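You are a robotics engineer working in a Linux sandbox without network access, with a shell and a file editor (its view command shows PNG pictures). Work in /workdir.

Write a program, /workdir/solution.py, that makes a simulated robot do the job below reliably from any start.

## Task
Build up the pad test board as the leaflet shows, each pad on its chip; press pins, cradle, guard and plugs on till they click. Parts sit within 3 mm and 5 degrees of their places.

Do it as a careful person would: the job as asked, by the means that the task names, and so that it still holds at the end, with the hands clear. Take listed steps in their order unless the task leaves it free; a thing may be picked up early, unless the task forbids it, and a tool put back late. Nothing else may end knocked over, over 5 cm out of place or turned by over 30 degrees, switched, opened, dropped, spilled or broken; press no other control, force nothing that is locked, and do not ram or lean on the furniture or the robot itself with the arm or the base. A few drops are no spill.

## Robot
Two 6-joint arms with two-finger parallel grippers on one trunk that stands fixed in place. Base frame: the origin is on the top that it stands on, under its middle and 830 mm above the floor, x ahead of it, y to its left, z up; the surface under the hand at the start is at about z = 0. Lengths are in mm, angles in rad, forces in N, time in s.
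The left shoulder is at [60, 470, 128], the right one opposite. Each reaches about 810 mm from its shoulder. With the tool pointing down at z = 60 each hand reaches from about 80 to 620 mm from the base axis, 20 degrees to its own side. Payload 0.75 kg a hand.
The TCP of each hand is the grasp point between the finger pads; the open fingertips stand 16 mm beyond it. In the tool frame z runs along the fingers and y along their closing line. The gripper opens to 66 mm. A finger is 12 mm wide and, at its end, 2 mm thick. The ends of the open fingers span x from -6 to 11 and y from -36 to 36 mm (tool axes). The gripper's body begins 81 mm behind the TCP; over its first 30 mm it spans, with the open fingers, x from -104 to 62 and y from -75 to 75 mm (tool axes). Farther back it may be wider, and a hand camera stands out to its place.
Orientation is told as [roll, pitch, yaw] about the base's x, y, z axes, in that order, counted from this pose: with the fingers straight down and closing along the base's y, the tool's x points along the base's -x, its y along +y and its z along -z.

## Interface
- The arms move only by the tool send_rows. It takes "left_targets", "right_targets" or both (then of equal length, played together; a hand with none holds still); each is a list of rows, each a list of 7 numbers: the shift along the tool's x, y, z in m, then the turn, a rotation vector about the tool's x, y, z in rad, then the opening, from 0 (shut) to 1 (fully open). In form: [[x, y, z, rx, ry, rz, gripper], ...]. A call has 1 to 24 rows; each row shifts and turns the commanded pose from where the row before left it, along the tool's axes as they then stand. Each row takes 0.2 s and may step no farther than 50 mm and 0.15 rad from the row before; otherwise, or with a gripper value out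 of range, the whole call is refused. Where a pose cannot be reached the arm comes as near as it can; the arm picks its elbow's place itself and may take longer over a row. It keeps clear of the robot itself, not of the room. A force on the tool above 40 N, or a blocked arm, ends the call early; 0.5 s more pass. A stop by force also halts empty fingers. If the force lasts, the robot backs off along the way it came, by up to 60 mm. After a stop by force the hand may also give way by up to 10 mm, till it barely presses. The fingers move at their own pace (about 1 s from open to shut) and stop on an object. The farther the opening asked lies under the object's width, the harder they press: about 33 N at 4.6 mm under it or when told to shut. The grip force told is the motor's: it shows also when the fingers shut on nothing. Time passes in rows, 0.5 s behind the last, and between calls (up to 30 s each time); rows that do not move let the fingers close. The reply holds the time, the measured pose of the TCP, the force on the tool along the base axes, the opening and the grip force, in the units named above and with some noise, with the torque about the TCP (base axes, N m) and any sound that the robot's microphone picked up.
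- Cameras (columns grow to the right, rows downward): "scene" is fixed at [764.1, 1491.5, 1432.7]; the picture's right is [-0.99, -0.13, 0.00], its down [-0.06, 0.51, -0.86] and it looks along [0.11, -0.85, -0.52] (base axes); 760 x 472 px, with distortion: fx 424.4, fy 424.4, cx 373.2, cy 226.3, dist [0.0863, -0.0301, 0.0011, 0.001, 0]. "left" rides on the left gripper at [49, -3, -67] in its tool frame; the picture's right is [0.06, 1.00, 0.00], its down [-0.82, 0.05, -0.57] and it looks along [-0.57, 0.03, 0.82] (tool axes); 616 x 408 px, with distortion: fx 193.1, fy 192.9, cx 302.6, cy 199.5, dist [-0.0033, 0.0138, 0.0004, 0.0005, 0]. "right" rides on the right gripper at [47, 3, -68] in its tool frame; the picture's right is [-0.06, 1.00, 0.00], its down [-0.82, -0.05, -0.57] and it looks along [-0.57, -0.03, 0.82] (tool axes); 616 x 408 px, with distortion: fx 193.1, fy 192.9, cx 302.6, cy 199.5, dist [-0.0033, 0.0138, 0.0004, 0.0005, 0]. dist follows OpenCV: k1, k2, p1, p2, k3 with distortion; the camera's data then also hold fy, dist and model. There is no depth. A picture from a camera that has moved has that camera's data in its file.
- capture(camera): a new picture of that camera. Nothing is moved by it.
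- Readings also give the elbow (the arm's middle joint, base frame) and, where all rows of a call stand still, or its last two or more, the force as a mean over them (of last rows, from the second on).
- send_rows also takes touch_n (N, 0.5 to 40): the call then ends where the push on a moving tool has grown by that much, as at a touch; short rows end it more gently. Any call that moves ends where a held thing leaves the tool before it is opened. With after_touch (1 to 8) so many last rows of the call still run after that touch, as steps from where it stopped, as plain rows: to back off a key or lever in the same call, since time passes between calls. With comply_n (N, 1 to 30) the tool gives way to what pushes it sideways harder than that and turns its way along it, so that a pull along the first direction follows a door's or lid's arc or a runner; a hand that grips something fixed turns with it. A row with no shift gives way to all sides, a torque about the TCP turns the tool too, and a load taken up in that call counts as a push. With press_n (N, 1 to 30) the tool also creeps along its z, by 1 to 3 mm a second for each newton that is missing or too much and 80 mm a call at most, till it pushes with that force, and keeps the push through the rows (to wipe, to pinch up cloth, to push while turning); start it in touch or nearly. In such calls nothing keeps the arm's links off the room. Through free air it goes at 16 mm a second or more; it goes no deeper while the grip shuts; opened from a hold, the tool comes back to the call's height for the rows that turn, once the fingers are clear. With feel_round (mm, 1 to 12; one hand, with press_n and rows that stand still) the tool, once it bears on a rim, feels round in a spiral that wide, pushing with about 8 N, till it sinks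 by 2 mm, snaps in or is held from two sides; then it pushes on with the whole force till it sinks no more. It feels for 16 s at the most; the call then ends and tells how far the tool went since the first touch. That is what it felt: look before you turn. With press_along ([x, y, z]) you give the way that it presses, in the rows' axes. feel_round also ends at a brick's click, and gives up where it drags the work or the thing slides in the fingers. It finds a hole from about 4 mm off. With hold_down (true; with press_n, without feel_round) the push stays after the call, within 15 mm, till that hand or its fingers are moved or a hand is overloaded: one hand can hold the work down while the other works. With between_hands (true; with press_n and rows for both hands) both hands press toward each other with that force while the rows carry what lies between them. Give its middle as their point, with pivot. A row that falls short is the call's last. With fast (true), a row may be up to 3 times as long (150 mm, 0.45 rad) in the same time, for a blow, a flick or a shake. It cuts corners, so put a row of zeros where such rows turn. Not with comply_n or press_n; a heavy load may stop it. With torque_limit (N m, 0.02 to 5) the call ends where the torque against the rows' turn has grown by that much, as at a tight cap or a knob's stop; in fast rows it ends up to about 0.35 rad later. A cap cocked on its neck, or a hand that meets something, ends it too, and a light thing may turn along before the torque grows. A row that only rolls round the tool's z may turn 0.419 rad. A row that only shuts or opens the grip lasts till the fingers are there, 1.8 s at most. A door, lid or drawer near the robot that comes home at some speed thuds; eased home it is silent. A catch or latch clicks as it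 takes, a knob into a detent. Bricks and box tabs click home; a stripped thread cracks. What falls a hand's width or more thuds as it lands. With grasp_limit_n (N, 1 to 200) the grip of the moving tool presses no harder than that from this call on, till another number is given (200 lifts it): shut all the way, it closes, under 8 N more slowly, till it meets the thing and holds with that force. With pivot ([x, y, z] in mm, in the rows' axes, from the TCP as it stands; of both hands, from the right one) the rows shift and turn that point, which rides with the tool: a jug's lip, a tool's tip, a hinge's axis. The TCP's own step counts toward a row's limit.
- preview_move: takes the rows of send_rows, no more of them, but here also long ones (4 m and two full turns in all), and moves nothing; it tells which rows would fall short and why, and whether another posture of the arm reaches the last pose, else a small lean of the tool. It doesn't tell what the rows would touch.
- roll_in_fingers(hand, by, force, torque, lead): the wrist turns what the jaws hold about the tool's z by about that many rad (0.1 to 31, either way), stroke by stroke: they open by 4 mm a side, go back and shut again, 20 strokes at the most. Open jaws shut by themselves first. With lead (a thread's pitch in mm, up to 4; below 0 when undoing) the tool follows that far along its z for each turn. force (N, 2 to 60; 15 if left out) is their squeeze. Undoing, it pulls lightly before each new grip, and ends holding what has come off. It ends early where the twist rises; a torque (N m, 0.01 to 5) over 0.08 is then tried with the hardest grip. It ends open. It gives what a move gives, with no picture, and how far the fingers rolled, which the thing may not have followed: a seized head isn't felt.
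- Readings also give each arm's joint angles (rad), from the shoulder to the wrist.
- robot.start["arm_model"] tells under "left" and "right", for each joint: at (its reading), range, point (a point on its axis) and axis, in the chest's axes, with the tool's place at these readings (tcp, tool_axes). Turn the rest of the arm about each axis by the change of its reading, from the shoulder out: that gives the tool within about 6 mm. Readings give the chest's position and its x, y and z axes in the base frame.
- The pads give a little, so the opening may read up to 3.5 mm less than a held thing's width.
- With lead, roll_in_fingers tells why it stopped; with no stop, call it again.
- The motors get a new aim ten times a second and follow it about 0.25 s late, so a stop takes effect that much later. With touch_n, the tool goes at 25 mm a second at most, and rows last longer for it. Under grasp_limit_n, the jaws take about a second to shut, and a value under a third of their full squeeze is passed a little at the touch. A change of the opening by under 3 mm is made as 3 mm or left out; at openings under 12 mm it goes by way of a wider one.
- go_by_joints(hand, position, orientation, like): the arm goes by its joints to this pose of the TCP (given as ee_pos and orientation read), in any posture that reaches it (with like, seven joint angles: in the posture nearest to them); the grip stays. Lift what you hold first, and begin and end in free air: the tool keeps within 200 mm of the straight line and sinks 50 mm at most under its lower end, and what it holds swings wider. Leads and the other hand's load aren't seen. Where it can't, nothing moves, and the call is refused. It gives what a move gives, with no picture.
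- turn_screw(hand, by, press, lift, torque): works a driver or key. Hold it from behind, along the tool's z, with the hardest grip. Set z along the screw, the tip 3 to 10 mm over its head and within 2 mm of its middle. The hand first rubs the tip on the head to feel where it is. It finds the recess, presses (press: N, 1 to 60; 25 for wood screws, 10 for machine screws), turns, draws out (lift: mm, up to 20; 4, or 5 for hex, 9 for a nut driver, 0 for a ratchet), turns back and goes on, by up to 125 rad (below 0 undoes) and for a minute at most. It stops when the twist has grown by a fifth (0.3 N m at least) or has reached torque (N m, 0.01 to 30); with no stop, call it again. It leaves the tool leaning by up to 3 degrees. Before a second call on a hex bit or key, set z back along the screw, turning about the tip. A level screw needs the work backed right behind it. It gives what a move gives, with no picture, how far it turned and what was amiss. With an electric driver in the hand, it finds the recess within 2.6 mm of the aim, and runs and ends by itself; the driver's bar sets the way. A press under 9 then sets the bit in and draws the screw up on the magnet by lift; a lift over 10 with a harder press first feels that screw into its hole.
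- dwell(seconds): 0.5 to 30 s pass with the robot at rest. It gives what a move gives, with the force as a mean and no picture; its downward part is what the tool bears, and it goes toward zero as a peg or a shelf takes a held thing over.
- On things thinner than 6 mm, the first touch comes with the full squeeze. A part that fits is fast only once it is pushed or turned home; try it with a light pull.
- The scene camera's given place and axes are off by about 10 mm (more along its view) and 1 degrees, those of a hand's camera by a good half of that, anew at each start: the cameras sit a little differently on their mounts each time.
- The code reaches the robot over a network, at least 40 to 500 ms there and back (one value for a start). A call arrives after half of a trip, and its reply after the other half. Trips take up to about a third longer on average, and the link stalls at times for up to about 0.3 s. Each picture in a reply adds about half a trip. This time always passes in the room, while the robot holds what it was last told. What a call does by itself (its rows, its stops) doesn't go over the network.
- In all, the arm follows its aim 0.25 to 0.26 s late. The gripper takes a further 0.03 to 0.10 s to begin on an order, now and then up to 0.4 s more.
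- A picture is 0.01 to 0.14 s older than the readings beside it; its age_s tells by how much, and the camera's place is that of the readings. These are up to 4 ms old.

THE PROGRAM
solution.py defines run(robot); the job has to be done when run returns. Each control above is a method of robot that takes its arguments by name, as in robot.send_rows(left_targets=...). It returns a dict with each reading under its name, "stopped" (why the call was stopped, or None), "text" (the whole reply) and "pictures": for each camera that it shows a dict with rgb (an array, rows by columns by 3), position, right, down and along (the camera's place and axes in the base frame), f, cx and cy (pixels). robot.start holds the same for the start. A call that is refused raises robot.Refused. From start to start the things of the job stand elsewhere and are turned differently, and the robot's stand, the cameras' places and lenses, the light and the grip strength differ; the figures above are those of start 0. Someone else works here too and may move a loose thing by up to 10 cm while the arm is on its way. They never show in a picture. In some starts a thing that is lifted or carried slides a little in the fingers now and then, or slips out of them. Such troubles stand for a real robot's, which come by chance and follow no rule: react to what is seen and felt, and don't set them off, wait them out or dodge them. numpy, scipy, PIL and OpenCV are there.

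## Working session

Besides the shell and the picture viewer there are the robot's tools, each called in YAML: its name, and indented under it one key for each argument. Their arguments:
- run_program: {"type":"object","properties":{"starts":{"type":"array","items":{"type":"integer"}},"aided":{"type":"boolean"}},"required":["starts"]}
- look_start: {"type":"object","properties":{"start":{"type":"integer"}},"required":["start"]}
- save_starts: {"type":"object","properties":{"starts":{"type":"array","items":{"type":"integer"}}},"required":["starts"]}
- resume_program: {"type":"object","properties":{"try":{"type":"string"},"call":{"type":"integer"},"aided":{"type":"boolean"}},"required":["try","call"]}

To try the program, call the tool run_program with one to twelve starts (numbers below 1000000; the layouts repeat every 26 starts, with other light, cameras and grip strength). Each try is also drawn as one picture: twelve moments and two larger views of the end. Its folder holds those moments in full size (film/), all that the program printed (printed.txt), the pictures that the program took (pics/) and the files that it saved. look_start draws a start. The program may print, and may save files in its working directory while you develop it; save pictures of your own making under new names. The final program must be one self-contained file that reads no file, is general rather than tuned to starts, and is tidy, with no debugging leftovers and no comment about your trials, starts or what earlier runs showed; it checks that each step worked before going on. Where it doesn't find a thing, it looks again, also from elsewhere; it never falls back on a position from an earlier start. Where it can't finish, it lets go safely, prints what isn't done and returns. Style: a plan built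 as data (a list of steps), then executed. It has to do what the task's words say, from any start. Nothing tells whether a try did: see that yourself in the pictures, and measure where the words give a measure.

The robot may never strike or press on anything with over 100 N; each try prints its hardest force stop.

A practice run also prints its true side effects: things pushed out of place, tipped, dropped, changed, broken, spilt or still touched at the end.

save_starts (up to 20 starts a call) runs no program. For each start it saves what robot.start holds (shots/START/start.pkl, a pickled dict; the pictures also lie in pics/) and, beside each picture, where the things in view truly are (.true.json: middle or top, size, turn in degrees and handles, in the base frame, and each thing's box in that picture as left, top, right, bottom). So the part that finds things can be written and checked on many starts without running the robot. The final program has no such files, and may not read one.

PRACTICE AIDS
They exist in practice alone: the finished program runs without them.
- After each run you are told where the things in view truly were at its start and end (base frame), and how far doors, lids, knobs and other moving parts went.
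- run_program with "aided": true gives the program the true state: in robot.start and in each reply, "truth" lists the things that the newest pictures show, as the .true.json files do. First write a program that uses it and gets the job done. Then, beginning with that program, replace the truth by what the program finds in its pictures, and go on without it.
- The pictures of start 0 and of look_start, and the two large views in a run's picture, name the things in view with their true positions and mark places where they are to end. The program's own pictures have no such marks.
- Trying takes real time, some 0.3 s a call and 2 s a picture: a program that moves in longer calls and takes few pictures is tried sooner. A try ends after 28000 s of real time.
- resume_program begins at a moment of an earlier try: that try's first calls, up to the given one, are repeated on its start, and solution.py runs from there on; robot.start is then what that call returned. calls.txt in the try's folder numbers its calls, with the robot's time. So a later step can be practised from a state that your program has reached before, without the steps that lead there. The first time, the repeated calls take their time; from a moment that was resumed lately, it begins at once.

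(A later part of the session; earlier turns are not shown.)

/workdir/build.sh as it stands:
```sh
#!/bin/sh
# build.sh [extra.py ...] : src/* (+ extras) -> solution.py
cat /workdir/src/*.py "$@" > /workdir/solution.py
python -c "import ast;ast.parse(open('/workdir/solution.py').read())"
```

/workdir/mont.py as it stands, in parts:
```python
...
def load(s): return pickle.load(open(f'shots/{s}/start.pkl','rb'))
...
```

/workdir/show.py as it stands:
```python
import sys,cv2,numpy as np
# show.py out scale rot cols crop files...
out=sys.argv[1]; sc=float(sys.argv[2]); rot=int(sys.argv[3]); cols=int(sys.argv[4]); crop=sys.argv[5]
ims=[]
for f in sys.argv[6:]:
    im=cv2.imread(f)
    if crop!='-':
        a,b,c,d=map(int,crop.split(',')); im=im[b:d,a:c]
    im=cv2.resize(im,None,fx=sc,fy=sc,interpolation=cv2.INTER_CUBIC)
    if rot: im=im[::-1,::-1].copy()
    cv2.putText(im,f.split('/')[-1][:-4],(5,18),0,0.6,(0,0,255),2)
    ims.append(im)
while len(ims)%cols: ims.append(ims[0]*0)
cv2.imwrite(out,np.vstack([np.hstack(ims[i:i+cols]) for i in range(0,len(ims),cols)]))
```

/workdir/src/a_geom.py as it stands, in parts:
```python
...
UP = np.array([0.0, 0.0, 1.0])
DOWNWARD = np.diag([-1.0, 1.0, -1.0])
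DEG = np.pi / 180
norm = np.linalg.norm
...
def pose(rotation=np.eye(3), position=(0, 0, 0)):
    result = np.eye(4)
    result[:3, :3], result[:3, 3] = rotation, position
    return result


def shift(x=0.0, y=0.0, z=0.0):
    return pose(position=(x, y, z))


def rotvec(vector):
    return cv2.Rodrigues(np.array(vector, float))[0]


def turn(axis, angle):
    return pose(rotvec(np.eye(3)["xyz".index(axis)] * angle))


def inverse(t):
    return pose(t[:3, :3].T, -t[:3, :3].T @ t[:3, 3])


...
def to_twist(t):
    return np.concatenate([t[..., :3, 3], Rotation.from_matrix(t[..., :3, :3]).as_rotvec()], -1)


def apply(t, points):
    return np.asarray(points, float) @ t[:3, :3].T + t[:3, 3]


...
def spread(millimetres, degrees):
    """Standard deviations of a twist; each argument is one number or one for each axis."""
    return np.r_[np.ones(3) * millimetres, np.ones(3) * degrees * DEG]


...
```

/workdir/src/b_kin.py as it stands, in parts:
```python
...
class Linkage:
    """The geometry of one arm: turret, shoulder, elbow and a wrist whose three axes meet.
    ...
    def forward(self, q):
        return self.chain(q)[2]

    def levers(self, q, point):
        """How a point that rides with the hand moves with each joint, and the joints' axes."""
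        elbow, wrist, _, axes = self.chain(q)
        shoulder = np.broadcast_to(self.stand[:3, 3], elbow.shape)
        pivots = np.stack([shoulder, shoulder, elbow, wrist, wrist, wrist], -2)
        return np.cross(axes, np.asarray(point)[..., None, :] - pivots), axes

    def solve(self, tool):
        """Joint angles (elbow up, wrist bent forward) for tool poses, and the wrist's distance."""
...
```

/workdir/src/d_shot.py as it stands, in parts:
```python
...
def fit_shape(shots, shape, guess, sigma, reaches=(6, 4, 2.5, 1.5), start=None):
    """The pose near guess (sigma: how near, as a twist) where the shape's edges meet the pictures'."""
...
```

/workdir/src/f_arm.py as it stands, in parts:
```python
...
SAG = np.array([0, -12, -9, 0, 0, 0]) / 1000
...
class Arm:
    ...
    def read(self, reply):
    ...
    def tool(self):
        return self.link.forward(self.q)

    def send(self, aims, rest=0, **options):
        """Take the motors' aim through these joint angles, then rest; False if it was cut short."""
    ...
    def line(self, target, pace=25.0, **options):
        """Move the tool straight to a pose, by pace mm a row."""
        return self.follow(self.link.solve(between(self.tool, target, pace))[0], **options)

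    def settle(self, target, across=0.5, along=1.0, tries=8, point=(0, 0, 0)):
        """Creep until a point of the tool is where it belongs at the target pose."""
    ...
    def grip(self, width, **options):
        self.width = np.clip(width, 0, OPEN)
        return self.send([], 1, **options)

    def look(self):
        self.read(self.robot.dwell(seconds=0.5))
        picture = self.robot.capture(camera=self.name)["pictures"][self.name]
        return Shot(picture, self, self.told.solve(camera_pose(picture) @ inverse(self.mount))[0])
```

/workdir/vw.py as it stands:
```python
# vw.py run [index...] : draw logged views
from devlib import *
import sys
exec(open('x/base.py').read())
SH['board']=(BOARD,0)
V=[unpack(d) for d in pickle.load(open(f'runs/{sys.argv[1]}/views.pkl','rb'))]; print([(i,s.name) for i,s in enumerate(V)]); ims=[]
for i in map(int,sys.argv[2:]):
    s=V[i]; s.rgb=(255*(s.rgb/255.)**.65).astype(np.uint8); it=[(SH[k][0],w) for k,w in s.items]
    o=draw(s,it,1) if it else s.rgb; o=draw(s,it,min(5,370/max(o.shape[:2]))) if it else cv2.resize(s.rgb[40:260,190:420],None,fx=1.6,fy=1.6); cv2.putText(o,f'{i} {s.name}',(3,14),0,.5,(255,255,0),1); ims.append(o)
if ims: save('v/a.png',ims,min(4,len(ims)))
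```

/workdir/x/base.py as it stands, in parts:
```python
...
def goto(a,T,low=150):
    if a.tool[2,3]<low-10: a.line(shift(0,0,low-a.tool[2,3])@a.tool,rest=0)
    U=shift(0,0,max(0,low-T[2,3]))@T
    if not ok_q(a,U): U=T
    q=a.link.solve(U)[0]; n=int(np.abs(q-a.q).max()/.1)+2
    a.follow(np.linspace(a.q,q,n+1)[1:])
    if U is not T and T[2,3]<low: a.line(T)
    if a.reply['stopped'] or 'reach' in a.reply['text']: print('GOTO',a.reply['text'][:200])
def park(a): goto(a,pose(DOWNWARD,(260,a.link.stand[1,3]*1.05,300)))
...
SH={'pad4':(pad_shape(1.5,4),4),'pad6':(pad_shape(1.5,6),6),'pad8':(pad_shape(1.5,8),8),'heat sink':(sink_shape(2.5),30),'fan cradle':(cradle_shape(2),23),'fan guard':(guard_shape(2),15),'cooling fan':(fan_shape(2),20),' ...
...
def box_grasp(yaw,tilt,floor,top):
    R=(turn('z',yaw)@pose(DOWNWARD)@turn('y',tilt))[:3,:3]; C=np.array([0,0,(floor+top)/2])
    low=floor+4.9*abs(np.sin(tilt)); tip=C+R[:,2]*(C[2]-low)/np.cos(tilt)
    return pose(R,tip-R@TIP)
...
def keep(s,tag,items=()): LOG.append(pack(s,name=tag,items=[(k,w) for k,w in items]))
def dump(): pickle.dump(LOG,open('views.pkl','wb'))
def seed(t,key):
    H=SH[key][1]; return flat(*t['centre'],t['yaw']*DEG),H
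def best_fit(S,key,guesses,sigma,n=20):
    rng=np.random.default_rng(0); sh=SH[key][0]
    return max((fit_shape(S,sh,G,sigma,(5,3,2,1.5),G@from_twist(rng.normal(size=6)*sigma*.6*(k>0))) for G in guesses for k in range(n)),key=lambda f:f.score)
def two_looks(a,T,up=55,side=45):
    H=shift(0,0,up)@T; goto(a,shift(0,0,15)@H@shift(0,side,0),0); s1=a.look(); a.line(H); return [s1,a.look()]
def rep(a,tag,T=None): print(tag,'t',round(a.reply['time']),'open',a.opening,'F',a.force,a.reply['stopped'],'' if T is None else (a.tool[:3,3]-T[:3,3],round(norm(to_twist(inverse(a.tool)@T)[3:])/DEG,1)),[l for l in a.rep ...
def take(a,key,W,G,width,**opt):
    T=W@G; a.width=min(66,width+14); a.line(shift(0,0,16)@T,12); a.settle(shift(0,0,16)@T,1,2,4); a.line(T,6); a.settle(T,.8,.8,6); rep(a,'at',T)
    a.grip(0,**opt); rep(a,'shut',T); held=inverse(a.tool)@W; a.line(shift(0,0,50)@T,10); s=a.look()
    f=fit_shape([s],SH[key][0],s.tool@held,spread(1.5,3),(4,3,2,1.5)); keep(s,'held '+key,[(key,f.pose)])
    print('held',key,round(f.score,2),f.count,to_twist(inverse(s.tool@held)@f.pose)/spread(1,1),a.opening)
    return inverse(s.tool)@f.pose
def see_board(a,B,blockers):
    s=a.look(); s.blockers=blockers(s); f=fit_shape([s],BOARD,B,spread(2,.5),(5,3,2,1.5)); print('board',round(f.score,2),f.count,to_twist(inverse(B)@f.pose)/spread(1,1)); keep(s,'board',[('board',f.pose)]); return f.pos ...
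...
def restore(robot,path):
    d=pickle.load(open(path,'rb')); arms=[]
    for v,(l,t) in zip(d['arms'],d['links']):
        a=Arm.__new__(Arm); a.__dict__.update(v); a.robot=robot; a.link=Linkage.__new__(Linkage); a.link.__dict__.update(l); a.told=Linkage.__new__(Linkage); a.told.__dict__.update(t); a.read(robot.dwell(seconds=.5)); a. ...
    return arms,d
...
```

View /workdir/v/a.png

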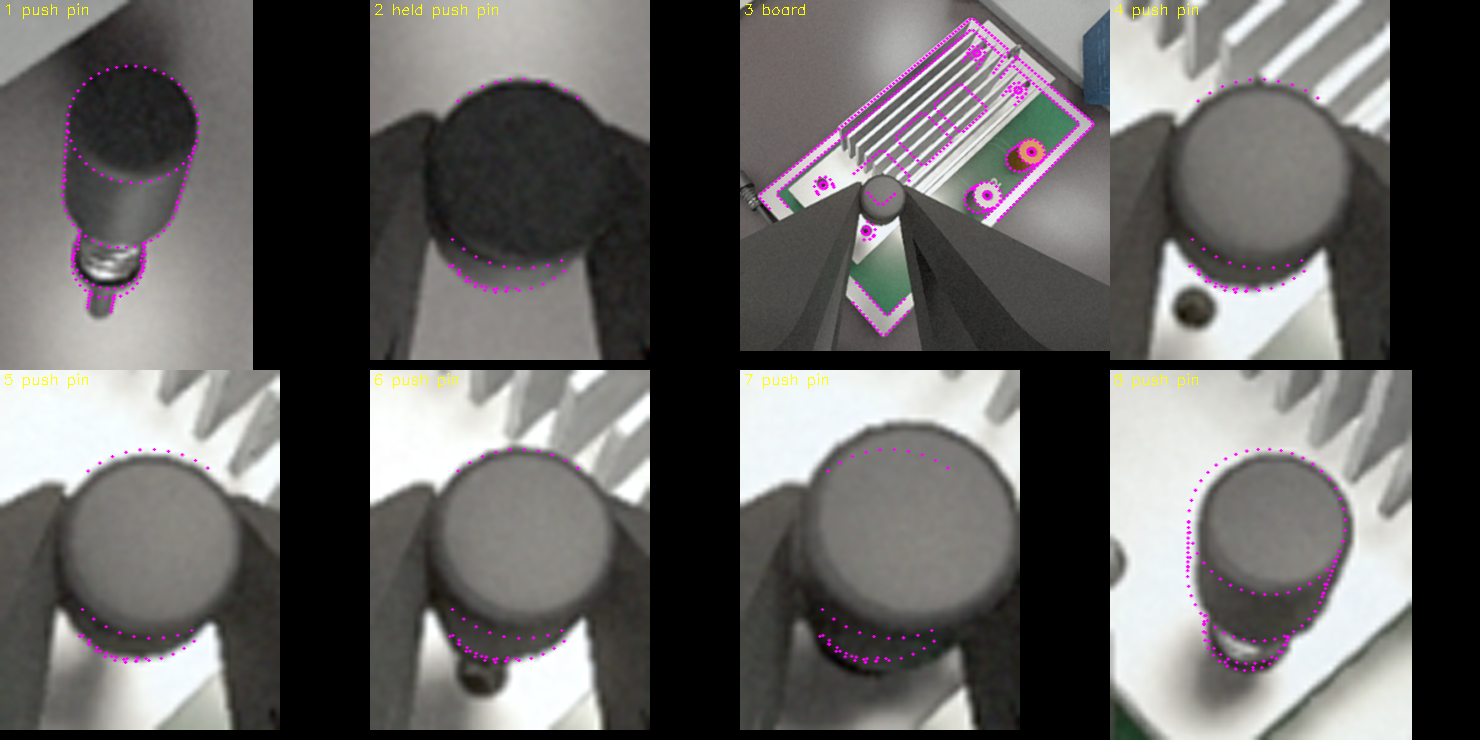

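```bash
cd /workdir
cat >> x/base.py <<'EOF'
def push(a,T,tag,**k):
    a.send([],k.pop('rows',6),press_along=(a.tool[:3,:3].T@-UP).tolist(),**k); rep(a,tag,T)
def box_job(a,B,tr,key,floor,width,goal,depth,force,yaws=(0,np.pi),off=(0,0),feel=False,placed=()):
    H=SH[key][1]; W=shift(3,-3,1)@seed(tr,key)[0]; G=box_grasp(0,0,floor,H); a.width=66
    gs=[W@shift(0,0,-H/2)] if tr['tilt']<3 else [W@pose(rotvec(np.array([np.cos(k),np.sin(k),0])*tr['tilt']*DEG))@shift(0,0,-H/2) for k in range(7)]
    k=min(yaws,key=lambda y:abs(a.link.solve(gs[0]@turn('z',y)@G)[0][5])); gs=[g@turn('z',k) for g in gs]
    goto(a,shift(0,0,70)@gs[0]@G); S=two_looks(a,gs[0]@G); f=best_fit(S,key,gs,spread((4,4,2),3),12); print(key,round(f.score,2),apply(f.pose,(0,0,H/2))-tr['centre']); W=f.pose; keep(S[1],key,[(key,W)])
    held=take(a,key,W,G,width)
    goal=min((goal@turn('z',y) for y in(0,np.pi)),key=lambda g:abs(a.link.solve(B@g@G)[0][5]))
    goto(a,shift(0,0,depth+35)@B@goal@inverse(held)@shift(0,60,0),160); B1,s=see_board(a,B,lambda s:[(SH[key][0],s.tool@held)]+[(SH[k][0],B@w) for k,w in placed])
    T=B1@shift(*off)@goal@inverse(held); a.line(shift(0,0,depth+20)@T); a.line(shift(0,0,depth+3)@T,8); print(a.settle(shift(0,0,depth+3)@T,.4,point=held[:3,3])); T=B1@goal@inverse(held); rep(a,'over',T)
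    if feel: push(a,T,'feel',press_n=force,feel_round=3)
    else:
        push(a,T,'p3',press_n=3)
        for n in(8,14,20,26):
            if n<=force and 'heard' not in a.reply['text']: push(a,T,f'p{n}',press_n=n)
    a.grip(width+12); a.line(shift(0,0,60)@T,10); s=a.look(); f=fit_shape([s],SH[key][0],B1@goal,spread(2,2),(4,3,2,1.5)); print('after',round(f.score,2),to_twist(inverse(B1@goal)@f.pose)/spread(1,1)); keep(s,'after',[(key,f.pose)])
    return key,goal
EOF
cat > x/m4.py <<'EOF'
def run(robot):
    arms,d=restore(robot,'/workdir/runs/012_start2/state.pkl'); L,a=arms; B=shift(0,0,1)@d['B']; T0=d['truth']; rng=np.random.default_rng(0)
    of=lambda k:[t for t in T0 if t['name']==k]; P=[('heat sink',shift(0,12,31.6))]
    try:
        P.append(box_job(a,B,of('fan cradle')[0],'fan cradle',8,57,shift(0,12,49.6),12,26,placed=P))
        for t,x,fl in zip(of('cooling fan'),(-22,22),(False,True)): P.append(box_job(a,B,t,'cooling fan',9.5,40,shift(x,12,64.6),8,8,(0,np.pi/2,np.pi,-np.pi/2),off=(1.2*fl,1.2*fl),feel=fl,placed=P))
        P.append(box_job(a,B,of('fan guard')[0],'fan guard',3,48,shift(0,12,72.6),12,26,placed=P))
        park(a)
    finally: dump()
EOF
./build.sh x/base.py x/m4.py
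```

```text
(no output)
```

resume_program:
  try: "012_start2"
  call: 236
  aided: true

```text
start 2: the program ran to its end; ended at 597 s after 161 calls; force stops 0; side effects: none; picture: runs/014_start2/film.png
truly, at the start (base frame, mm): pad test board middle [240.0, 20.0, 22.0], turned -90.0 degrees; gap pad middle [200.0, 273.0, 19.0], turned -90.0 degrees; gap pad middle [199.0, 208.0, 18.0], turned -90.0 degrees; gap pad middle [200.0, 338.0, 20.0], turned -90.0 degrees; heat sink middle [277.0, 273.0, 23.0], turned -90.0 degrees; cooling fan middle [272.0, -194.0, 18.0], turned 172.0 degrees; cooling fan middle [328.0, -131.0, 18.0], turned -58.0 degrees; push pin middle [302.0, 125.0, 6.0], turned 89.0 degrees; push pin middle [363.0, 414.0, 6.0], turned -54.0 degrees; push pin middle [153.0, 184.0, 12.0], turned 164.0 degrees; fan cradle middle [178.0, -151.0, 20.0], turned 41.0 degrees; fan guard middle [265.0, -380.0, 15.0], turned 25.0 degrees; sensor plug middle [190.0, -327.0, 14.0], turned 28.0 degrees; sensor plug middle [259.0, -275.0, 14.0], turned 72.0 degrees; sensor plug middle [65.0, -228.0, 7.0], turned -154.0 degrees; test board leaflet middle [523.0, 110.0, 133.0], turned -90.0 degrees
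truly, at the end (base frame, mm): pad test board middle [238.0, 20.0, 22.0], turned -91.0 degrees; heat sink middle [230.0, 5.0, 52.0], turned -94.0 degrees; cooling fan middle [366.0, 43.0, 10.0], turned 0.0 degrees; cooling fan middle [315.0, -9.0, 20.0], turned -158.0 degrees; push pin middle [153.0, 185.0, 12.0], turned 138.0 degrees; fan cradle middle [177.0, -153.0, 20.0], turned 41.0 degrees; fan guard middle [292.0, 21.0, 40.0], turned 79.0 degrees; sensor plug middle [190.0, -327.0, 14.0], turned 28.0 degrees; sensor plug middle [259.0, -275.0, 14.0], turned 72.0 degrees; sensor plug middle [65.0, -228.0, 7.0], turned -154.0 degrees; table sign middle [470.0, -550.0, 55.0], turned -176.0 degrees; heat sink board middle [264.0, 273.0, 13.0], turned -90.0 degrees; fan board middle [260.0, -245.0, 13.0], turned -90.0 degrees
truly, parts that move: seventh island drawer slides from 0 (shut) to 360 (open) mm: 0 at the start, 0 to 0 on the way, 0 at the end
2.6 -1.8 25.2] None (array([-0.26,  1.03,  5.46]), np.float64(2.2)) []
p26 t 416 open 0.0 F [ 2.1 -5.2 31.5] None (array([-0.36,  0.97,  5.42]), np.float64(2.8)) []
after 0.39 [ 1.78  0.06 -0.75  2.26 -2.8  -0.94]
cooling fan 0.73 [ 3.68 -3.36  1.22]
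at t 442 open 54.0 F [ 4.5  5.  -4.7] None (array([-0.58,  0.14, -0.65]), np.float64(0.3)) []
shut t 444 open 39.0 F [0.1 1.  0.5] None (array([-0.84,  0.95, -0.07]), np.float64(0.1)) []
held cooling fan 0.62 157 [ 2.46  1.31 -0.97  1.43 -0.24  0.42] 39.0
board 0.69 143 [-0.07 -2.33 -0.87  0.24  0.03 -0.41]
True
over t 462 open 39.0 F [ 0.4 -0.9 -4.5] None (array([-0.16,  0.02, 10.74]), np.float64(0.4)) []
p3 t 464 open 39.0 F [ 8.5 19.1  9.6] None (array([1.09, 2.53, 9.24]), np.float64(1.1)) []
p8 t 466 open 39.0 F [ 8.4 17.7 12.2] None (array([1.35, 2.86, 9.31]), np.float64(1.7)) []
after 0.25 [-0.25  0.24 -1.43  0.54 -0.6  -0.89]
cooling fan 0.71 [ 4.51 -3.65  0.55]
at t 486 open 54.0 F [3.1 3.3 3.3] None (array([0.2 , 0.63, 0.39]), np.float64(0.2)) []
shut t 488 open 38.9 F [ 0.8 -0.2  4.6] None (array([0.03, 0.44, 0.12]), np.float64(0.4)) []
held cooling fan 0.72 156 [ 1.05  0.41 -0.61  0.21  0.34 -0.02] 38.9
board 0.79 212 [ 0.2  -2.02 -0.53  0.3   0.15 -0.8 ]
False
over t 510 open 38.9 F [-3.8 -8.7 -0.6] None (array([ 0.78, -0.88, 11.14]), np.float64(0.6)) []
feel t 528 open 38.9 F [ 8.5 15.  17.3] None (array([1.2 , 3.24, 8.45]), np.float64(3.4)) ['the right tool went since the first touch: [-1.1, 1.5, -0.7]']
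after 0.27 [ 0.96 -0.54 -1.08 -0.32  0.56  0.05]
fan guard 0.78 [ 2.99 -3.47  1.2 ]
at t 552 open 61.8 F [10.2  1.1 -3.5] None (array([0.28, 0.64, 0.71]), np.float64(0.7)) []
shut t 554 open 47.2 F [ 7.7  3.1 -0.3] None (array([0.11, 1.36, 0.85]), np.float64(0.8)) []
held fan guard 0.67 717 [ 0.79  1.33  0.19  0.5   0.17 -0.17] 47.2
board 0.83 45 [ 2.5  -2.52 -0.39  0.05  0.12 -0.21]
False
over t 577 open 47.2 F [ 5.6 13.8 -2.4] None (array([-0.69, -0.7 , 12.78]), np.float64(0.4)) []
p3 t 579 open 47.2 F [ 6.6 17.2  2.3] None (array([-0.55, -0.12,  5.29]), np.float64(0.5)) []
p8 t 581 open 47.2 F [ 6.3 13.8  8.4] None (array([-1.27,  1.3 , -2.97]), np.float64(1.3)) []
p14 t 583 open 47.2 F [ 5.1  7.7 18.5] None (array([-1.57,  2.58, -3.51]), np.float64(2.6)) []
p20 t 585 open 47.2 F [ 5.1  4.5 23. ] None (array([-1.5 ,  4.65, -3.76]), np.float64(3.8)) []
p26 t 587 open 47.4 F [ 4.6  2.9 29.3] None (array([-1.47,  6.84, -4.73]), np.float64(5.0)) []
after 0.23 [-0.37 -1.1   0.25 -1.3   2.19 -2.51]
```

```bash
cd /workdir && sed 's/np.float64//g;s/array//g' runs/014_start2/printed.txt | grep -v '^at\|^shut' | head -24; python vw.py 014_start2 1 3 5 7 11 12 13 15
```

```text
fan cradle 0.75 [ 3.87 -2.57  1.13]
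held fan cradle 0.26 269 [ 1.06 -0.2   0.85 -0.44  0.12  0.03] 0.0
board 0.88 32 [-0.    0.17 -0.42  0.02  0.03  0.03]
False
over t 406 open 0.0 F [ 7.3 16.7  1.7] None (([ 0.63,  0.04, 15.28]), (0.3)) []
p3 t 408 open 0.0 F [ 6.6 12.2  2.9] None (([-0.46,  1.22,  6.48]), (0.6)) []
p8 t 410 open 0.0 F [ 5.7 11.3 12.7] None (([-0.34,  1.16,  5.65]), (1.2)) []
p14 t 412 open 0.0 F [ 4.6  4.1 17. ] None (([-0.31,  1.1 ,  5.62]), (1.8)) []
p20 t 414 open 0.0 F [ 2.6 -1.8 25.2] None (([-0.26,  1.03,  5.46]), (2.2)) []
p26 t 416 open 0.0 F [ 2.1 -5.2 31.5] None (([-0.36,  0.97,  5.42]), (2.8)) []
after 0.39 [ 1.78  0.06 -0.75  2.26 -2.8  -0.94]
cooling fan 0.73 [ 3.68 -3.36  1.22]
held cooling fan 0.62 157 [ 2.46  1.31 -0.97  1.43 -0.24  0.42] 39.0
board 0.69 143 [-0.07 -2.33 -0.87  0.24  0.03 -0.41]
True
over t 462 open 39.0 F [ 0.4 -0.9 -4.5] None (([-0.16,  0.02, 10.74]), (0.4)) []
p3 t 464 open 39.0 F [ 8.5 19.1  9.6] None (([1.09, 2.53, 9.24]), (1.1)) []
p8 t 466 open 39.0 F [ 8.4 17.7 12.2] None (([1.35, 2.86, 9.31]), (1.7)) []
after 0.25 [-0.25  0.24 -1.43  0.54 -0.6  -0.89]
cooling fan 0.71 [ 4.51 -3.65  0.55]
held cooling fan 0.72 156 [ 1.05  0.41 -0.61  0.21  0.34 -0.02] 38.9
board 0.79 212 [ 0.2  -2.02 -0.53  0.3   0.15 -0.8 ]
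False
over t 510 open 38.9 F [-3.8 -8.7 -0.6] None (([ 0.78, -0.88, 11.14]), (0.6)) []
[(0, 'fan cradle'), (1, 'held fan cradle'), (2, 'board'), (3, 'after'), (4, 'cooling fan'), (5, 'held cooling fan'), (6, 'board'), (7, 'after'), (8, 'cooling fan'), (9, 'held cooling fan'), (10, 'board'), (11, 'after'), (12, 'fan guard'), (13, 'held fan guard'), (14, 'board'), (15, 'after')]
```

View /workdir/v/a.png

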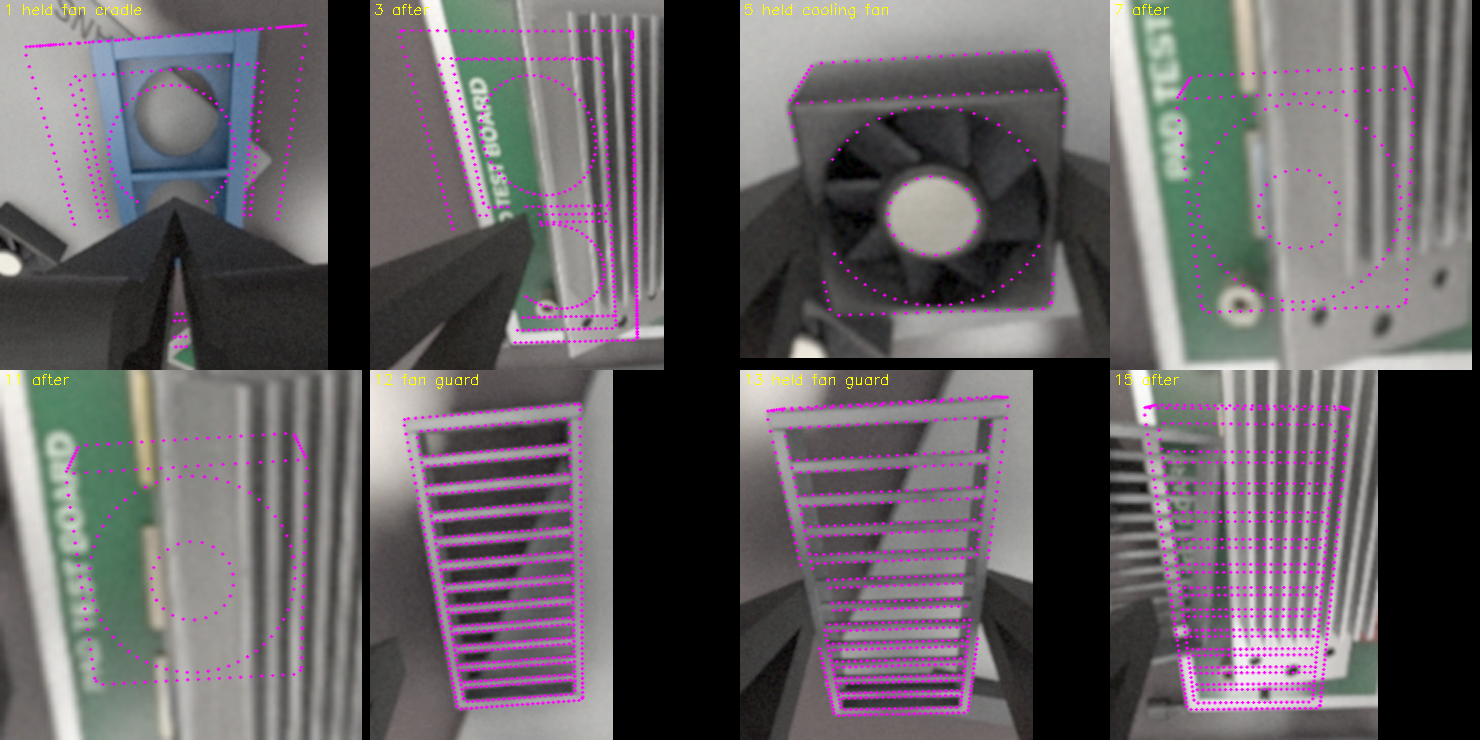

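```bash
cd /workdir && sed 's/np.float64//g;s/array//g' runs/014_start2/printed.txt | head -4; sed -n 236,275p runs/014_start2/calls.txt | cut -c1-100 | tr '\n' ';'; ls runs/014_start2/film runs/014_start2/pics | head -40 | tr '\n' ' '; python show.py v/a.png 1 0 2 - $(ls runs/014_start2/pics/*.png | head -3)
```

```text
fan cradle 0.75 [ 3.87 -2.57  1.13]
at t 382 open 65.8 F [-0.7 -2.  -4.1] None (([-0.16, -0.58, -0.36]), (0.2)) []
shut t 383 open 56.5 F [-0.6 -2.3  0.6] None (([-0.04, -0.28,  0.14]), (0.2)) []
held fan cradle 0.26 269 [ 1.06 -0.2   0.85 -0.44  0.12  0.03] 0.0
236 358.8 s send_rows;237 360.0 s dwell;238 361.2 s dwell;239 365.1 s send_rows;240 366.4 s send_rows;241 367.9 s send_rows;242 369.2 s dwell;243 369.4 s capture;244 370.9 s send_rows;245 372.1 s dwell;246 372.4 s capture;247 374.4 s send_rows;248 375.9 s send_rows;249 377.0 s send_rows;250 378.1 s send_rows;251 379.2 s send_rows;252 380.4 s send_rows;253 381.5 s send_rows;254 383.1 s send_rows;255 385.8 s send_rows;256 387.0 s dwell;257 387.3 s capture;258 388.9 s send_rows;259 391.8 s send_rows;260 393.1 s send_rows;261 394.3 s dwell;262 394.5 s capture;263 396.1 s send_rows;264 397.2 s send_rows;265 398.3 s send_rows;266 399.4 s send_rows;267 400.6 s send_rows;268 401.7 s send_rows;269 402.8 s send_rows;270 403.9 s send_rows;271 405.1 s send_rows;272 406.2 s send_rows;273 408.1 s send_rows;274 410.1 s send_rows;275 412.1 s send_rows;runs/014_start2/film: 00_355s.png 01_374s.png 02_394s.png 03_416s.png 04_438s.png 05_462s.png 06_462s.png 07_488s.png 08_528s.png 09_557s.png 10_587s.png 11_597s.png  runs/014_start2/pics: 281_right.json 281_right.png 284_right.json 284_right.png 296_right.json 296_right.png 302_right.json 302_right.png 322_right.json 322_right.png 328_right.json 328_right.png 331_right.json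 331_right.png 343_right.json 343_right.png 348_right.json 348_right.png 361_right.json 361_right.png 366_right.json 366_right.png 369_right.json 369_right.png 378_right.json 
```

View /workdir/v/a.png

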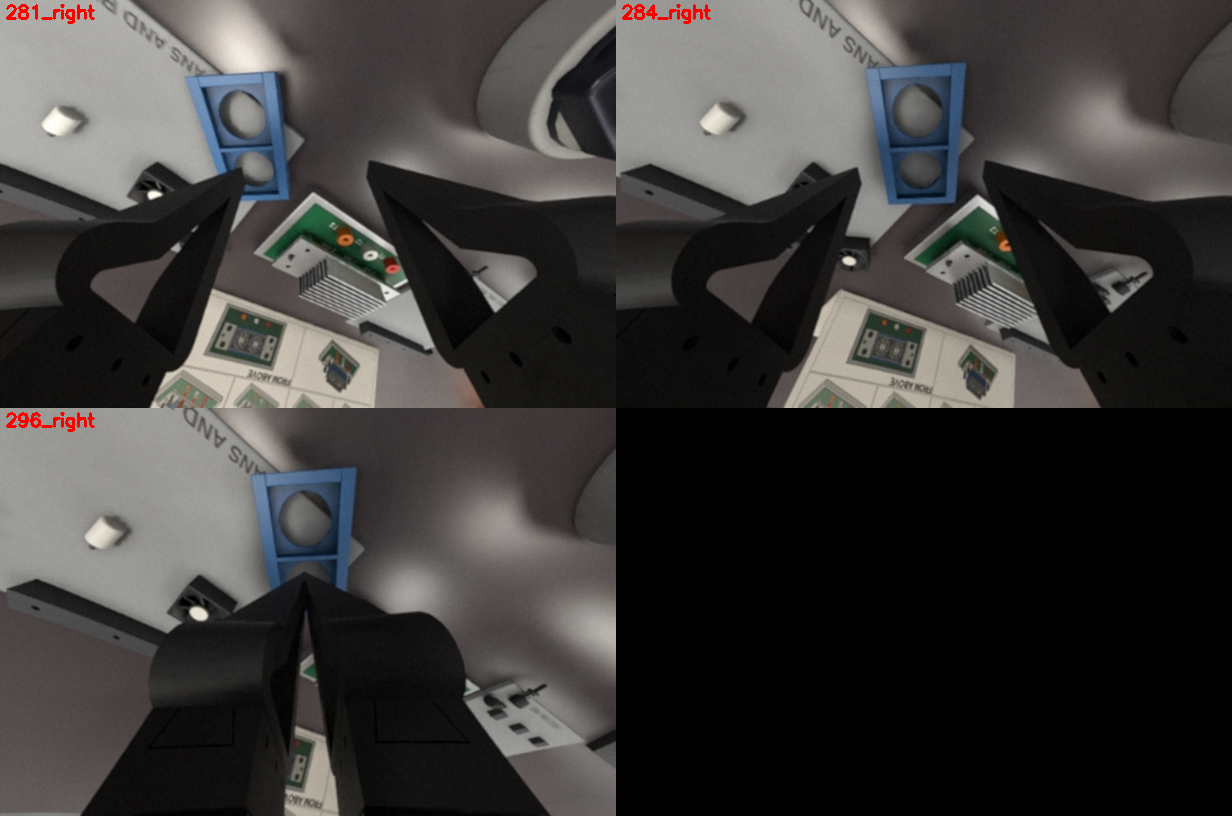

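```bash
cd /workdir && python - <<'EOF'
p='x/base.py'; s=open(p).read()
s=s.replace("a.line(shift(0,0,50)@T,10); s=a.look()\n    f=fit_shape([s],SH[key][0],s.tool@held","a.line(shift(0,0,50)@T,10); rep(a,'lift',T); s=a.look()\n    if a.opening<width-4: return None\n    f=fit_shape([s],SH[key][0],s.tool@held")
s=s.replace("    held=take(a,key,W,G,width)\n","    held=take(a,key,W,G,width)\n    if held is None: a.grip(66); return box_job(a,B,tr,key,floor,width,goal,depth,force,yaws,off,feel,placed)\n")
a=s.index("def rep("); b=s.index("def take(")
s=s[:a]+'''def rep(a,tag,T=None): print(tag,f"t{a.reply['time']:.0f} o{a.opening} F",a.force.round().astype(int),*(() if T is None else ((a.tool[:3,3]-T[:3,3]).round(1),f"{norm(to_twist(inverse(a.tool)@T)[3:])/DEG:.1f}")),*[l for l in a.reply['text'].split('\\n') if not l.startswith(('left_','right_','time','chest','left joints','right joints','stops so'))])
'''+s[b:]
open(p,'w').write(s)
EOF
./build.sh x/base.py x/m4.py
```

```text
(no output)
```

resume_program:
  try: "012_start2"
  call: 236
  aided: true

```text
start 2: the program ran to its end; ended at 588 s after 159 calls; force stops 0; side effects: none; picture: runs/015_start2/film.png
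truly, at the start (base frame, mm): pad test board middle [240.0, 20.0, 22.0], turned -90.0 degrees; gap pad middle [200.0, 273.0, 19.0], turned -90.0 degrees; gap pad middle [199.0, 208.0, 18.0], turned -90.0 degrees; gap pad middle [200.0, 338.0, 20.0], turned -90.0 degrees; heat sink middle [277.0, 273.0, 23.0], turned -90.0 degrees; cooling fan middle [272.0, -194.0, 18.0], turned 172.0 degrees; cooling fan middle [328.0, -131.0, 18.0], turned -58.0 degrees; push pin middle [302.0, 125.0, 6.0], turned 89.0 degrees; push pin middle [363.0, 414.0, 6.0], turned -54.0 degrees; push pin middle [153.0, 184.0, 12.0], turned 164.0 degrees; fan cradle middle [178.0, -151.0, 20.0], turned 41.0 degrees; fan guard middle [265.0, -380.0, 15.0], turned 25.0 degrees; sensor plug middle [190.0, -327.0, 14.0], turned 28.0 degrees; sensor plug middle [259.0, -275.0, 14.0], turned 72.0 degrees; sensor plug middle [65.0, -228.0, 7.0], turned -154.0 degrees; test board leaflet middle [523.0, 110.0, 133.0], turned -90.0 degrees
truly, at the end (base frame, mm): pad test board middle [240.0, 20.0, 22.0], turned -90.0 degrees; heat sink middle [252.0, 20.0, 47.0], turned -90.0 degrees; cooling fan middle [252.0, 42.0, 75.0], turned -180.0 degrees; cooling fan middle [252.0, -2.0, 75.0], turned 0.0 degrees; push pin middle [153.0, 185.0, 12.0], turned 138.0 degrees; fan cradle middle [252.0, 20.0, 61.0], turned 90.0 degrees; fan guard middle [252.0, 20.0, 80.0], turned 90.0 degrees; sensor plug middle [190.0, -327.0, 14.0], turned 28.0 degrees; sensor plug middle [259.0, -275.0, 14.0], turned 72.0 degrees; sensor plug middle [65.0, -228.0, 7.0], turned -154.0 degrees; table sign middle [470.0, -550.0, 55.0], turned -176.0 degrees; heat sink board middle [264.0, 273.0, 13.0], turned -90.0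 degrees; fan board middle [260.0, -245.0, 13.0], turned -90.0 degrees
truly, parts that move: seventh island drawer slides from 0 (shut) to 360 (open) mm: 0 at the start, 0 to 0 on the way, 0 at the end
fan cradle 0.75 [ 3.87 -2.57  1.13]
at t382 o65.8 F [-1 -2 -4] [-0.2 -0.6 -0.4] 0.2
shut t383 o56.5 F [-1 -2  1] [-0.  -0.3  0.1] 0.2
lift t385 o56.5 F [-1 -1 -9] [-0.2 -1.9 47.7] 0.6
held fan cradle 0.72 553 [ 1.11 -0.16 -0.28 -0.03  0.08 -0.23] 56.5
board 0.89 33 [-0.    0.47 -0.43  0.03  0.03  0.06]
True
over t405 o56.4 F [ 7 13 -2] [ 0.3 -0.2 15.5] 0.2
p3 t407 o56.5 F [ 8 17  6] [ 0.   1.8 12.2] 1.3
p8 t408 o56.5 F [ 8 11 11] [-0.3  2.4 11.9] 2.2
p14 t410 o56.5 F [ 2  0 15] [-0.4  2.6 11.8] 2.9
p20 t412 o56.5 F [ 3  0 24] [-0.3  2.7 11.8] 3.5
p26 t414 o56.5 F [ 3 -5 31] [ 0.2  3.  11.4] 3.9
after 0.75 [ 0.29  1.19  1.23  0.14  0.22 -0.08]
cooling fan 0.75 [ 3.93 -3.21  0.71]
at t438 o54.0 F [ 6  8 -4] [0.3 0.4 0.1] 0.3
shut t440 o38.9 F [6 7 0] [-0.2 -0.9 -0.1] 0.4
lift t442 o38.9 F [-1 -1 -9] [-2.9 -5.1 48.6] 0.3
held cooling fan 0.75 157 [ 1.42  0.37 -0.63  1.29  0.29  0.25] 38.9
board 0.87 144 [ 0.06  0.15 -0.16  0.18  0.02  0.11]
False
over t463 o38.9 F [-10 -21  -6] [-0.1 -0.  14.8] 0.8
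p3 t465 o38.9 F [ 7 15 15] [2.  2.6 6.3] 1.4
p8 t467 o38.9 F [2 4 5] [0.1 2.8 3.9] 1.3
after 0.7 [ 1.34 -1.34  0.43 -0.53 -1.92  0.26]
cooling fan 0.68 [ 4.73 -3.7   0.86]
at t494 o53.9 F [ 6  7 -4] [ 0.  -0.4 -0.8] 0.4
shut t495 o38.9 F [ 6  8 -1] [ 0.  -0.4 -0.5] 0.5
lift t498 o38.9 F [-1 -1 -9] [-0.5 -2.3 47.6] 0.2
held cooling fan 0.72 153 [ 1.1  -0.44 -0.79  0.15  0.35 -0.51] 38.9
board 0.94 200 [-0.06  0.27 -0.33  0.28  0.16 -0.02]
False
over t518 o38.9 F [ 2  7 -1] [ 0.9 -0.8 11.1] 0.3
feel t530 o38.9 F [4 7 6] [-1.4  1.6  0.5] 3.4 the right tool went since the first touch: [-4.0, 0.2, -6.7] stopped in row 6 (right hand): it sank and bears again, or is held from two sides; the commanded pose is now the measured one
after 0.75 [ 0.47  0.21  1.3   0.04 -1.81 -0.08]
fan guard 0.81 [ 2.92 -3.78  1.45]
at t550 o61.8 F [ 3 -1  7] [-0.1  0.1 -0.2] 0.4
shut t552 o47.2 F [ 3 -2 10] [-0.2  0.1 -0.7] 0.3
lift t554 o47.2 F [ 4  1 -5] [-0.7 -1.2 50.4] 0.1
held fan guard 0.68 718 [ 0.48  0.07 -0.62 -0.22  0.16 -0.16] 47.2
board 0.9 59 [ 0.15  0.37 -0.23 -0.03  0.05  0.05]
True
over t570 o47.2 F [ 6  9 -1] [ 0.3  0.1 14.1] 0.5
p3 t572 o47.2 F [ 7 15  4] [-1.1  0.7  5. ] 0.8
p8 t574 o47.2 F [ 7 15 13] [-1.1  1.9  2.3] 1.9
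p14 t575 o47.2 F [ 8 11 18] [-1.   2.9  1.7] 2.6
p20 t577 o47.2 F [ 5  4 24] [-1.6  2.4  0.4] 3.3 heard: snap
after 0.86 [ 0.63  0.79  0.16 -0.27 -0.21  0.23]
```

```bash
cd /workdir && head -24 runs/015_start2/printed.txt
```

```text
fan cradle 0.75 [ 3.87 -2.57  1.13]
at t382 o65.8 F [-1 -2 -4] [-0.2 -0.6 -0.4] 0.2
shut t383 o56.5 F [-1 -2  1] [-0.  -0.3  0.1] 0.2
lift t385 o56.5 F [-1 -1 -9] [-0.2 -1.9 47.7] 0.6
held fan cradle 0.72 553 [ 1.11 -0.16 -0.28 -0.03  0.08 -0.23] 56.5
board 0.89 33 [-0.    0.47 -0.43  0.03  0.03  0.06]
True
over t405 o56.4 F [ 7 13 -2] [ 0.3 -0.2 15.5] 0.2
p3 t407 o56.5 F [ 8 17  6] [ 0.   1.8 12.2] 1.3
p8 t408 o56.5 F [ 8 11 11] [-0.3  2.4 11.9] 2.2
p14 t410 o56.5 F [ 2  0 15] [-0.4  2.6 11.8] 2.9
p20 t412 o56.5 F [ 3  0 24] [-0.3  2.7 11.8] 3.5
p26 t414 o56.5 F [ 3 -5 31] [ 0.2  3.  11.4] 3.9
after 0.75 [ 0.29  1.19  1.23  0.14  0.22 -0.08]
cooling fan 0.75 [ 3.93 -3.21  0.71]
at t438 o54.0 F [ 6  8 -4] [0.3 0.4 0.1] 0.3
shut t440 o38.9 F [6 7 0] [-0.2 -0.9 -0.1] 0.4
lift t442 o38.9 F [-1 -1 -9] [-2.9 -5.1 48.6] 0.3
held cooling fan 0.75 157 [ 1.42  0.37 -0.63  1.29  0.29  0.25] 38.9
board 0.87 144 [ 0.06  0.15 -0.16  0.18  0.02  0.11]
False
over t463 o38.9 F [-10 -21  -6] [-0.1 -0.  14.8] 0.8
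p3 t465 o38.9 F [ 7 15 15] [2.  2.6 6.3] 1.4
p8 t467 o38.9 F [2 4 5] [0.1 2.8 3.9] 1.3
```

```bash
cd /workdir
cat > t20.py <<'EOF'
from devlib import *
np.set_printoptions(linewidth=250,suppress=True,precision=2)
st=pickle.load(open('shots/2/start.pkl','rb')); K=Linkage(st['arm_model']['left'],st['chest position'])
for run in('009_start2',):
    L=pickle.load(open(f'runs/{run}/log.pkl','rb'))
    for j in range(6):
        o=[]
        for tag,qc,q,t,F,_,M in L:
            if tag[1]!=j: continue
            lv,ax=K.levers(q,K.forward(q)[:3,3]); tau=lv@F/1000+ax@M
            o.append(f"{'' if tag[0]=='s' else 'd'}{(qc-q)[j]*1000:.0f}:{tau[j]:.2f}")
        print(j,' '.join(o))
EOF
python t20.py
```

```text
0 4:-0.09 2:-0.30 3:-0.36 3:-0.65 3:0.00 3:-0.95 3:-0.59 3:-0.28 d2:-0.13 d2:-0.16 d1:-0.08 -1:-0.27 -3:-0.11 -5:0.27 -3:0.58 -2:0.07 -2:-0.04 -2:0.14 -3:0.63 d-3:0.44 d-3:0.49 d-2:0.15 0:-0.26 3:0.01 4:-0.33 6:-0.22 6:-0.31 2:-0.01 1:-0.54 2:-0.51 d1:-0.67 d1:-0.24 d1:-0.49
1 9:-1.24 12:-0.33 16:-1.60 10:1.03 13:0.03 13:-0.25 12:-0.02 13:0.86 13:-0.33 15:-1.84 12:0.49 14:-1.75 11:0.15 12:0.31 d11:-0.75 d10:-0.37 d9:-0.35 5:1.50 1:0.90 -4:-0.21 -6:1.67 -10:1.06 -13:0.28 -17:0.12 -21:1.39 -26:2.04 -28:-0.79 -28:1.63 -32:2.31 -34:2.72 -29:0.86 d-29:1.51 d-27:1.01 d-25:0.91 -20:1.13 -16:0.68 -12:-0.53 -8:0.23 -5:-1.10 -1:-0.47 4:1.73 8:-0.50 12:-1.12 9:0.13 8:-0.45 12:-1.32 8:0.71 11:-0.53 d10:-0.26 d10:-0.66 d9:-0.25
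2 7:-1.78 10:2.58 12:-1.99 10:-2.42 7:-2.41 9:-2.21 10:-2.53 11:3.11 13:0.17 d15:0.14 d13:0.23 d12:0.56 11:-0.41 8:-0.46 5:0.91 2:1.26 -4:0.26 1:4.54 -4:0.69 -4:4.16 -1:2.57 d-1:0.87 d-0:0.45 d0:0.54 4:-0.99 4:-1.23 0:-2.93 3:-0.90 6:0.74 5:-3.06 6:-2.74 4:1.48 8:-0.78 d7:-0.09 d6:-0.89 d6:0.05
3 4:-0.04 6:-0.02 6:-0.07 7:0.00 9:0.05 1:0.16 3:0.11 5:-0.10 d5:-0.15 d5:-0.03 d5:-0.05 3:-0.24 1:0.02 -1:0.30 1:-0.12 -1:0.09 -3:0.09 1:0.03 -0:0.04 d-0:0.06 d-0:0.06 d-0:0.04 2:0.14 4:-0.12 6:-0.01 8:-0.14 10:-0.13 1:0.00 3:0.08 5:0.01 d3:0.01 d3:-0.11 d3:-0.01
4 -2:0.44 -0:0.43 2:-1.13 3:-0.88 -2:0.57 -1:0.64 1:0.54 3:-0.62 d4:-0.56 d4:-0.51 d1:-0.21 -1:-0.06 -3:1.27 -5:0.59 -8:2.66 -9:0.58 -9:0.58 -9:0.56 -11:1.50 d-12:1.45 d-10:0.36 d-7:0.38 -5:-1.60 -2:-1.52 0:-1.13 -1:0.92 1:-1.66 3:-1.56 6:-1.40 7:-1.53 d2:0.73 d2:0.58 d1:0.50
5 0:-0.00 2:-0.08 4:-0.05 5:-0.03 7:-0.01 9:-0.03 11:-0.04 7:-0.03 d7:-0.01 d7:-0.04 d7:-0.01 6:0.03 3:-0.09 -0:-0.03 -2:-0.03 -4:-0.01 -6:-0.03 -5:0.01 -6:0.00 d-6:0.00 d-6:-0.02 d-6:-0.01 -4:0.01 -2:-0.03 -1:-0.01 2:0.02 4:-0.03 6:0.01 1:-0.05 3:-0.00 d3:-0.01 d3:-0.05 d3:-0.02
```

```bash
cd /workdir && cat > x/k1.py <<'EOF'
def run(robot):
    arms,d=restore(robot,'/workdir/runs/012_start2/state.pkl'); L,a=arms; log=[]; rng=np.random.default_rng(0)
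    a.grip(0)
    for P,R in[((390,-440,0),np.eye(4)),((420,-60,0),np.eye(4)),((420,-60,0),turn('x',.6)),((400,-450,0),turn('x',.6)),((400,-450,0),turn('y',-.6)),((420,-60,0),turn('y',.5))]:
        T=shift(*P)@R@pose(DOWNWARD)@shift(0,0,-17); a.line(shift(0,0,100-a.tool[2,3])@a.tool); a.line(shift(0,0,100)@T); a.line(shift(0,0,8)@T); a.settle(shift(0,0,3)@T,1,1,3)
        a0=a.aim.copy(); T0=a.told.forward(a0); i=len(log)
        for v in[(0,0,-5),(0,0,-10),(0,0,-14),(0,0,-18),(8,0,-18),(0,8,-18),(-8,0,-18),(0,-8,-18),(0,0,-18),(0,0,-22),(0,0,-26),(0,0,-30)]:
            aim=a.told.solve(shift(*v)@T0)[0]
            if not a.send([aim],3): break
            log.append((i,aim,a.q.copy(),a.force,np.array(a.reply['right_wrist_torque']),a.link.forward(a.q)))
            if norm(a.force)>32: break
        a.send([a.q+SAG]); a.line(shift(0,0,50)@a.tool)
    pickle.dump((log,a.told.__dict__),open('log.pkl','wb'))
EOF
./build.sh x/base.py x/k1.py
```

```text
(no output)
```

resume_program:
  try: "012_start2"
  call: 236

```text
start 2: the program ran to its end; ended at 492 s after 86 calls; force stops 4, the hardest at 54 N; side effects: none; picture: runs/016_start2/film.png
truly, at the start (base frame, mm): pad test board middle [240.0, 20.0, 22.0], turned -90.0 degrees; gap pad middle [200.0, 273.0, 19.0], turned -90.0 degrees; gap pad middle [199.0, 208.0, 18.0], turned -90.0 degrees; gap pad middle [200.0, 338.0, 20.0], turned -90.0 degrees; heat sink middle [277.0, 273.0, 23.0], turned -90.0 degrees; cooling fan middle [272.0, -194.0, 18.0], turned 172.0 degrees; cooling fan middle [328.0, -131.0, 18.0], turned -58.0 degrees; push pin middle [302.0, 125.0, 6.0], turned 89.0 degrees; push pin middle [363.0, 414.0, 6.0], turned -54.0 degrees; push pin middle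 [153.0, 184.0, 12.0], turned 164.0 degrees; fan cradle middle [178.0, -151.0, 20.0], turned 41.0 degrees; fan guard middle [265.0, -380.0, 15.0], turned 25.0 degrees; sensor plug middle [190.0, -327.0, 14.0], turned 28.0 degrees; sensor plug middle [259.0, -275.0, 14.0], turned 72.0 degrees; sensor plug middle [65.0, -228.0, 7.0], turned -154.0 degrees; test board leaflet middle [523.0, 110.0, 133.0], turned -90.0 degrees
truly, at the end (base frame, mm): pad test board middle [240.0, 20.0, 22.0], turned -90.0 degrees; heat sink middle [252.0, 20.0, 47.0], turned -90.0 degrees; cooling fan middle [272.0, -194.0, 18.0], turned 172.0 degrees; cooling fan middle [328.0, -131.0, 18.0], turned -58.0 degrees; push pin middle [153.0, 185.0, 12.0], turned 138.0 degrees; fan cradle middle [178.0, -151.0, 20.0], turned 41.0 degrees; fan guard middle [265.0, -380.0, 15.0], turned 25.0 degrees; sensor plug middle [190.0, -327.0, 14.0], turned 28.0 degrees; sensor plug middle [259.0, -275.0, 14.0], turned 72.0 degrees; sensor plug middle [65.0, -228.0, 7.0], turned -154.0 degrees; fan board middle [260.0, -245.0, 13.0], turned -90.0 degrees; test board leaflet middle [590.0, 124.0, 133.0], turned -76.0 degrees; heat sink board middle [264.0, 273.0, 13.0], turned -90.0 degrees
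```

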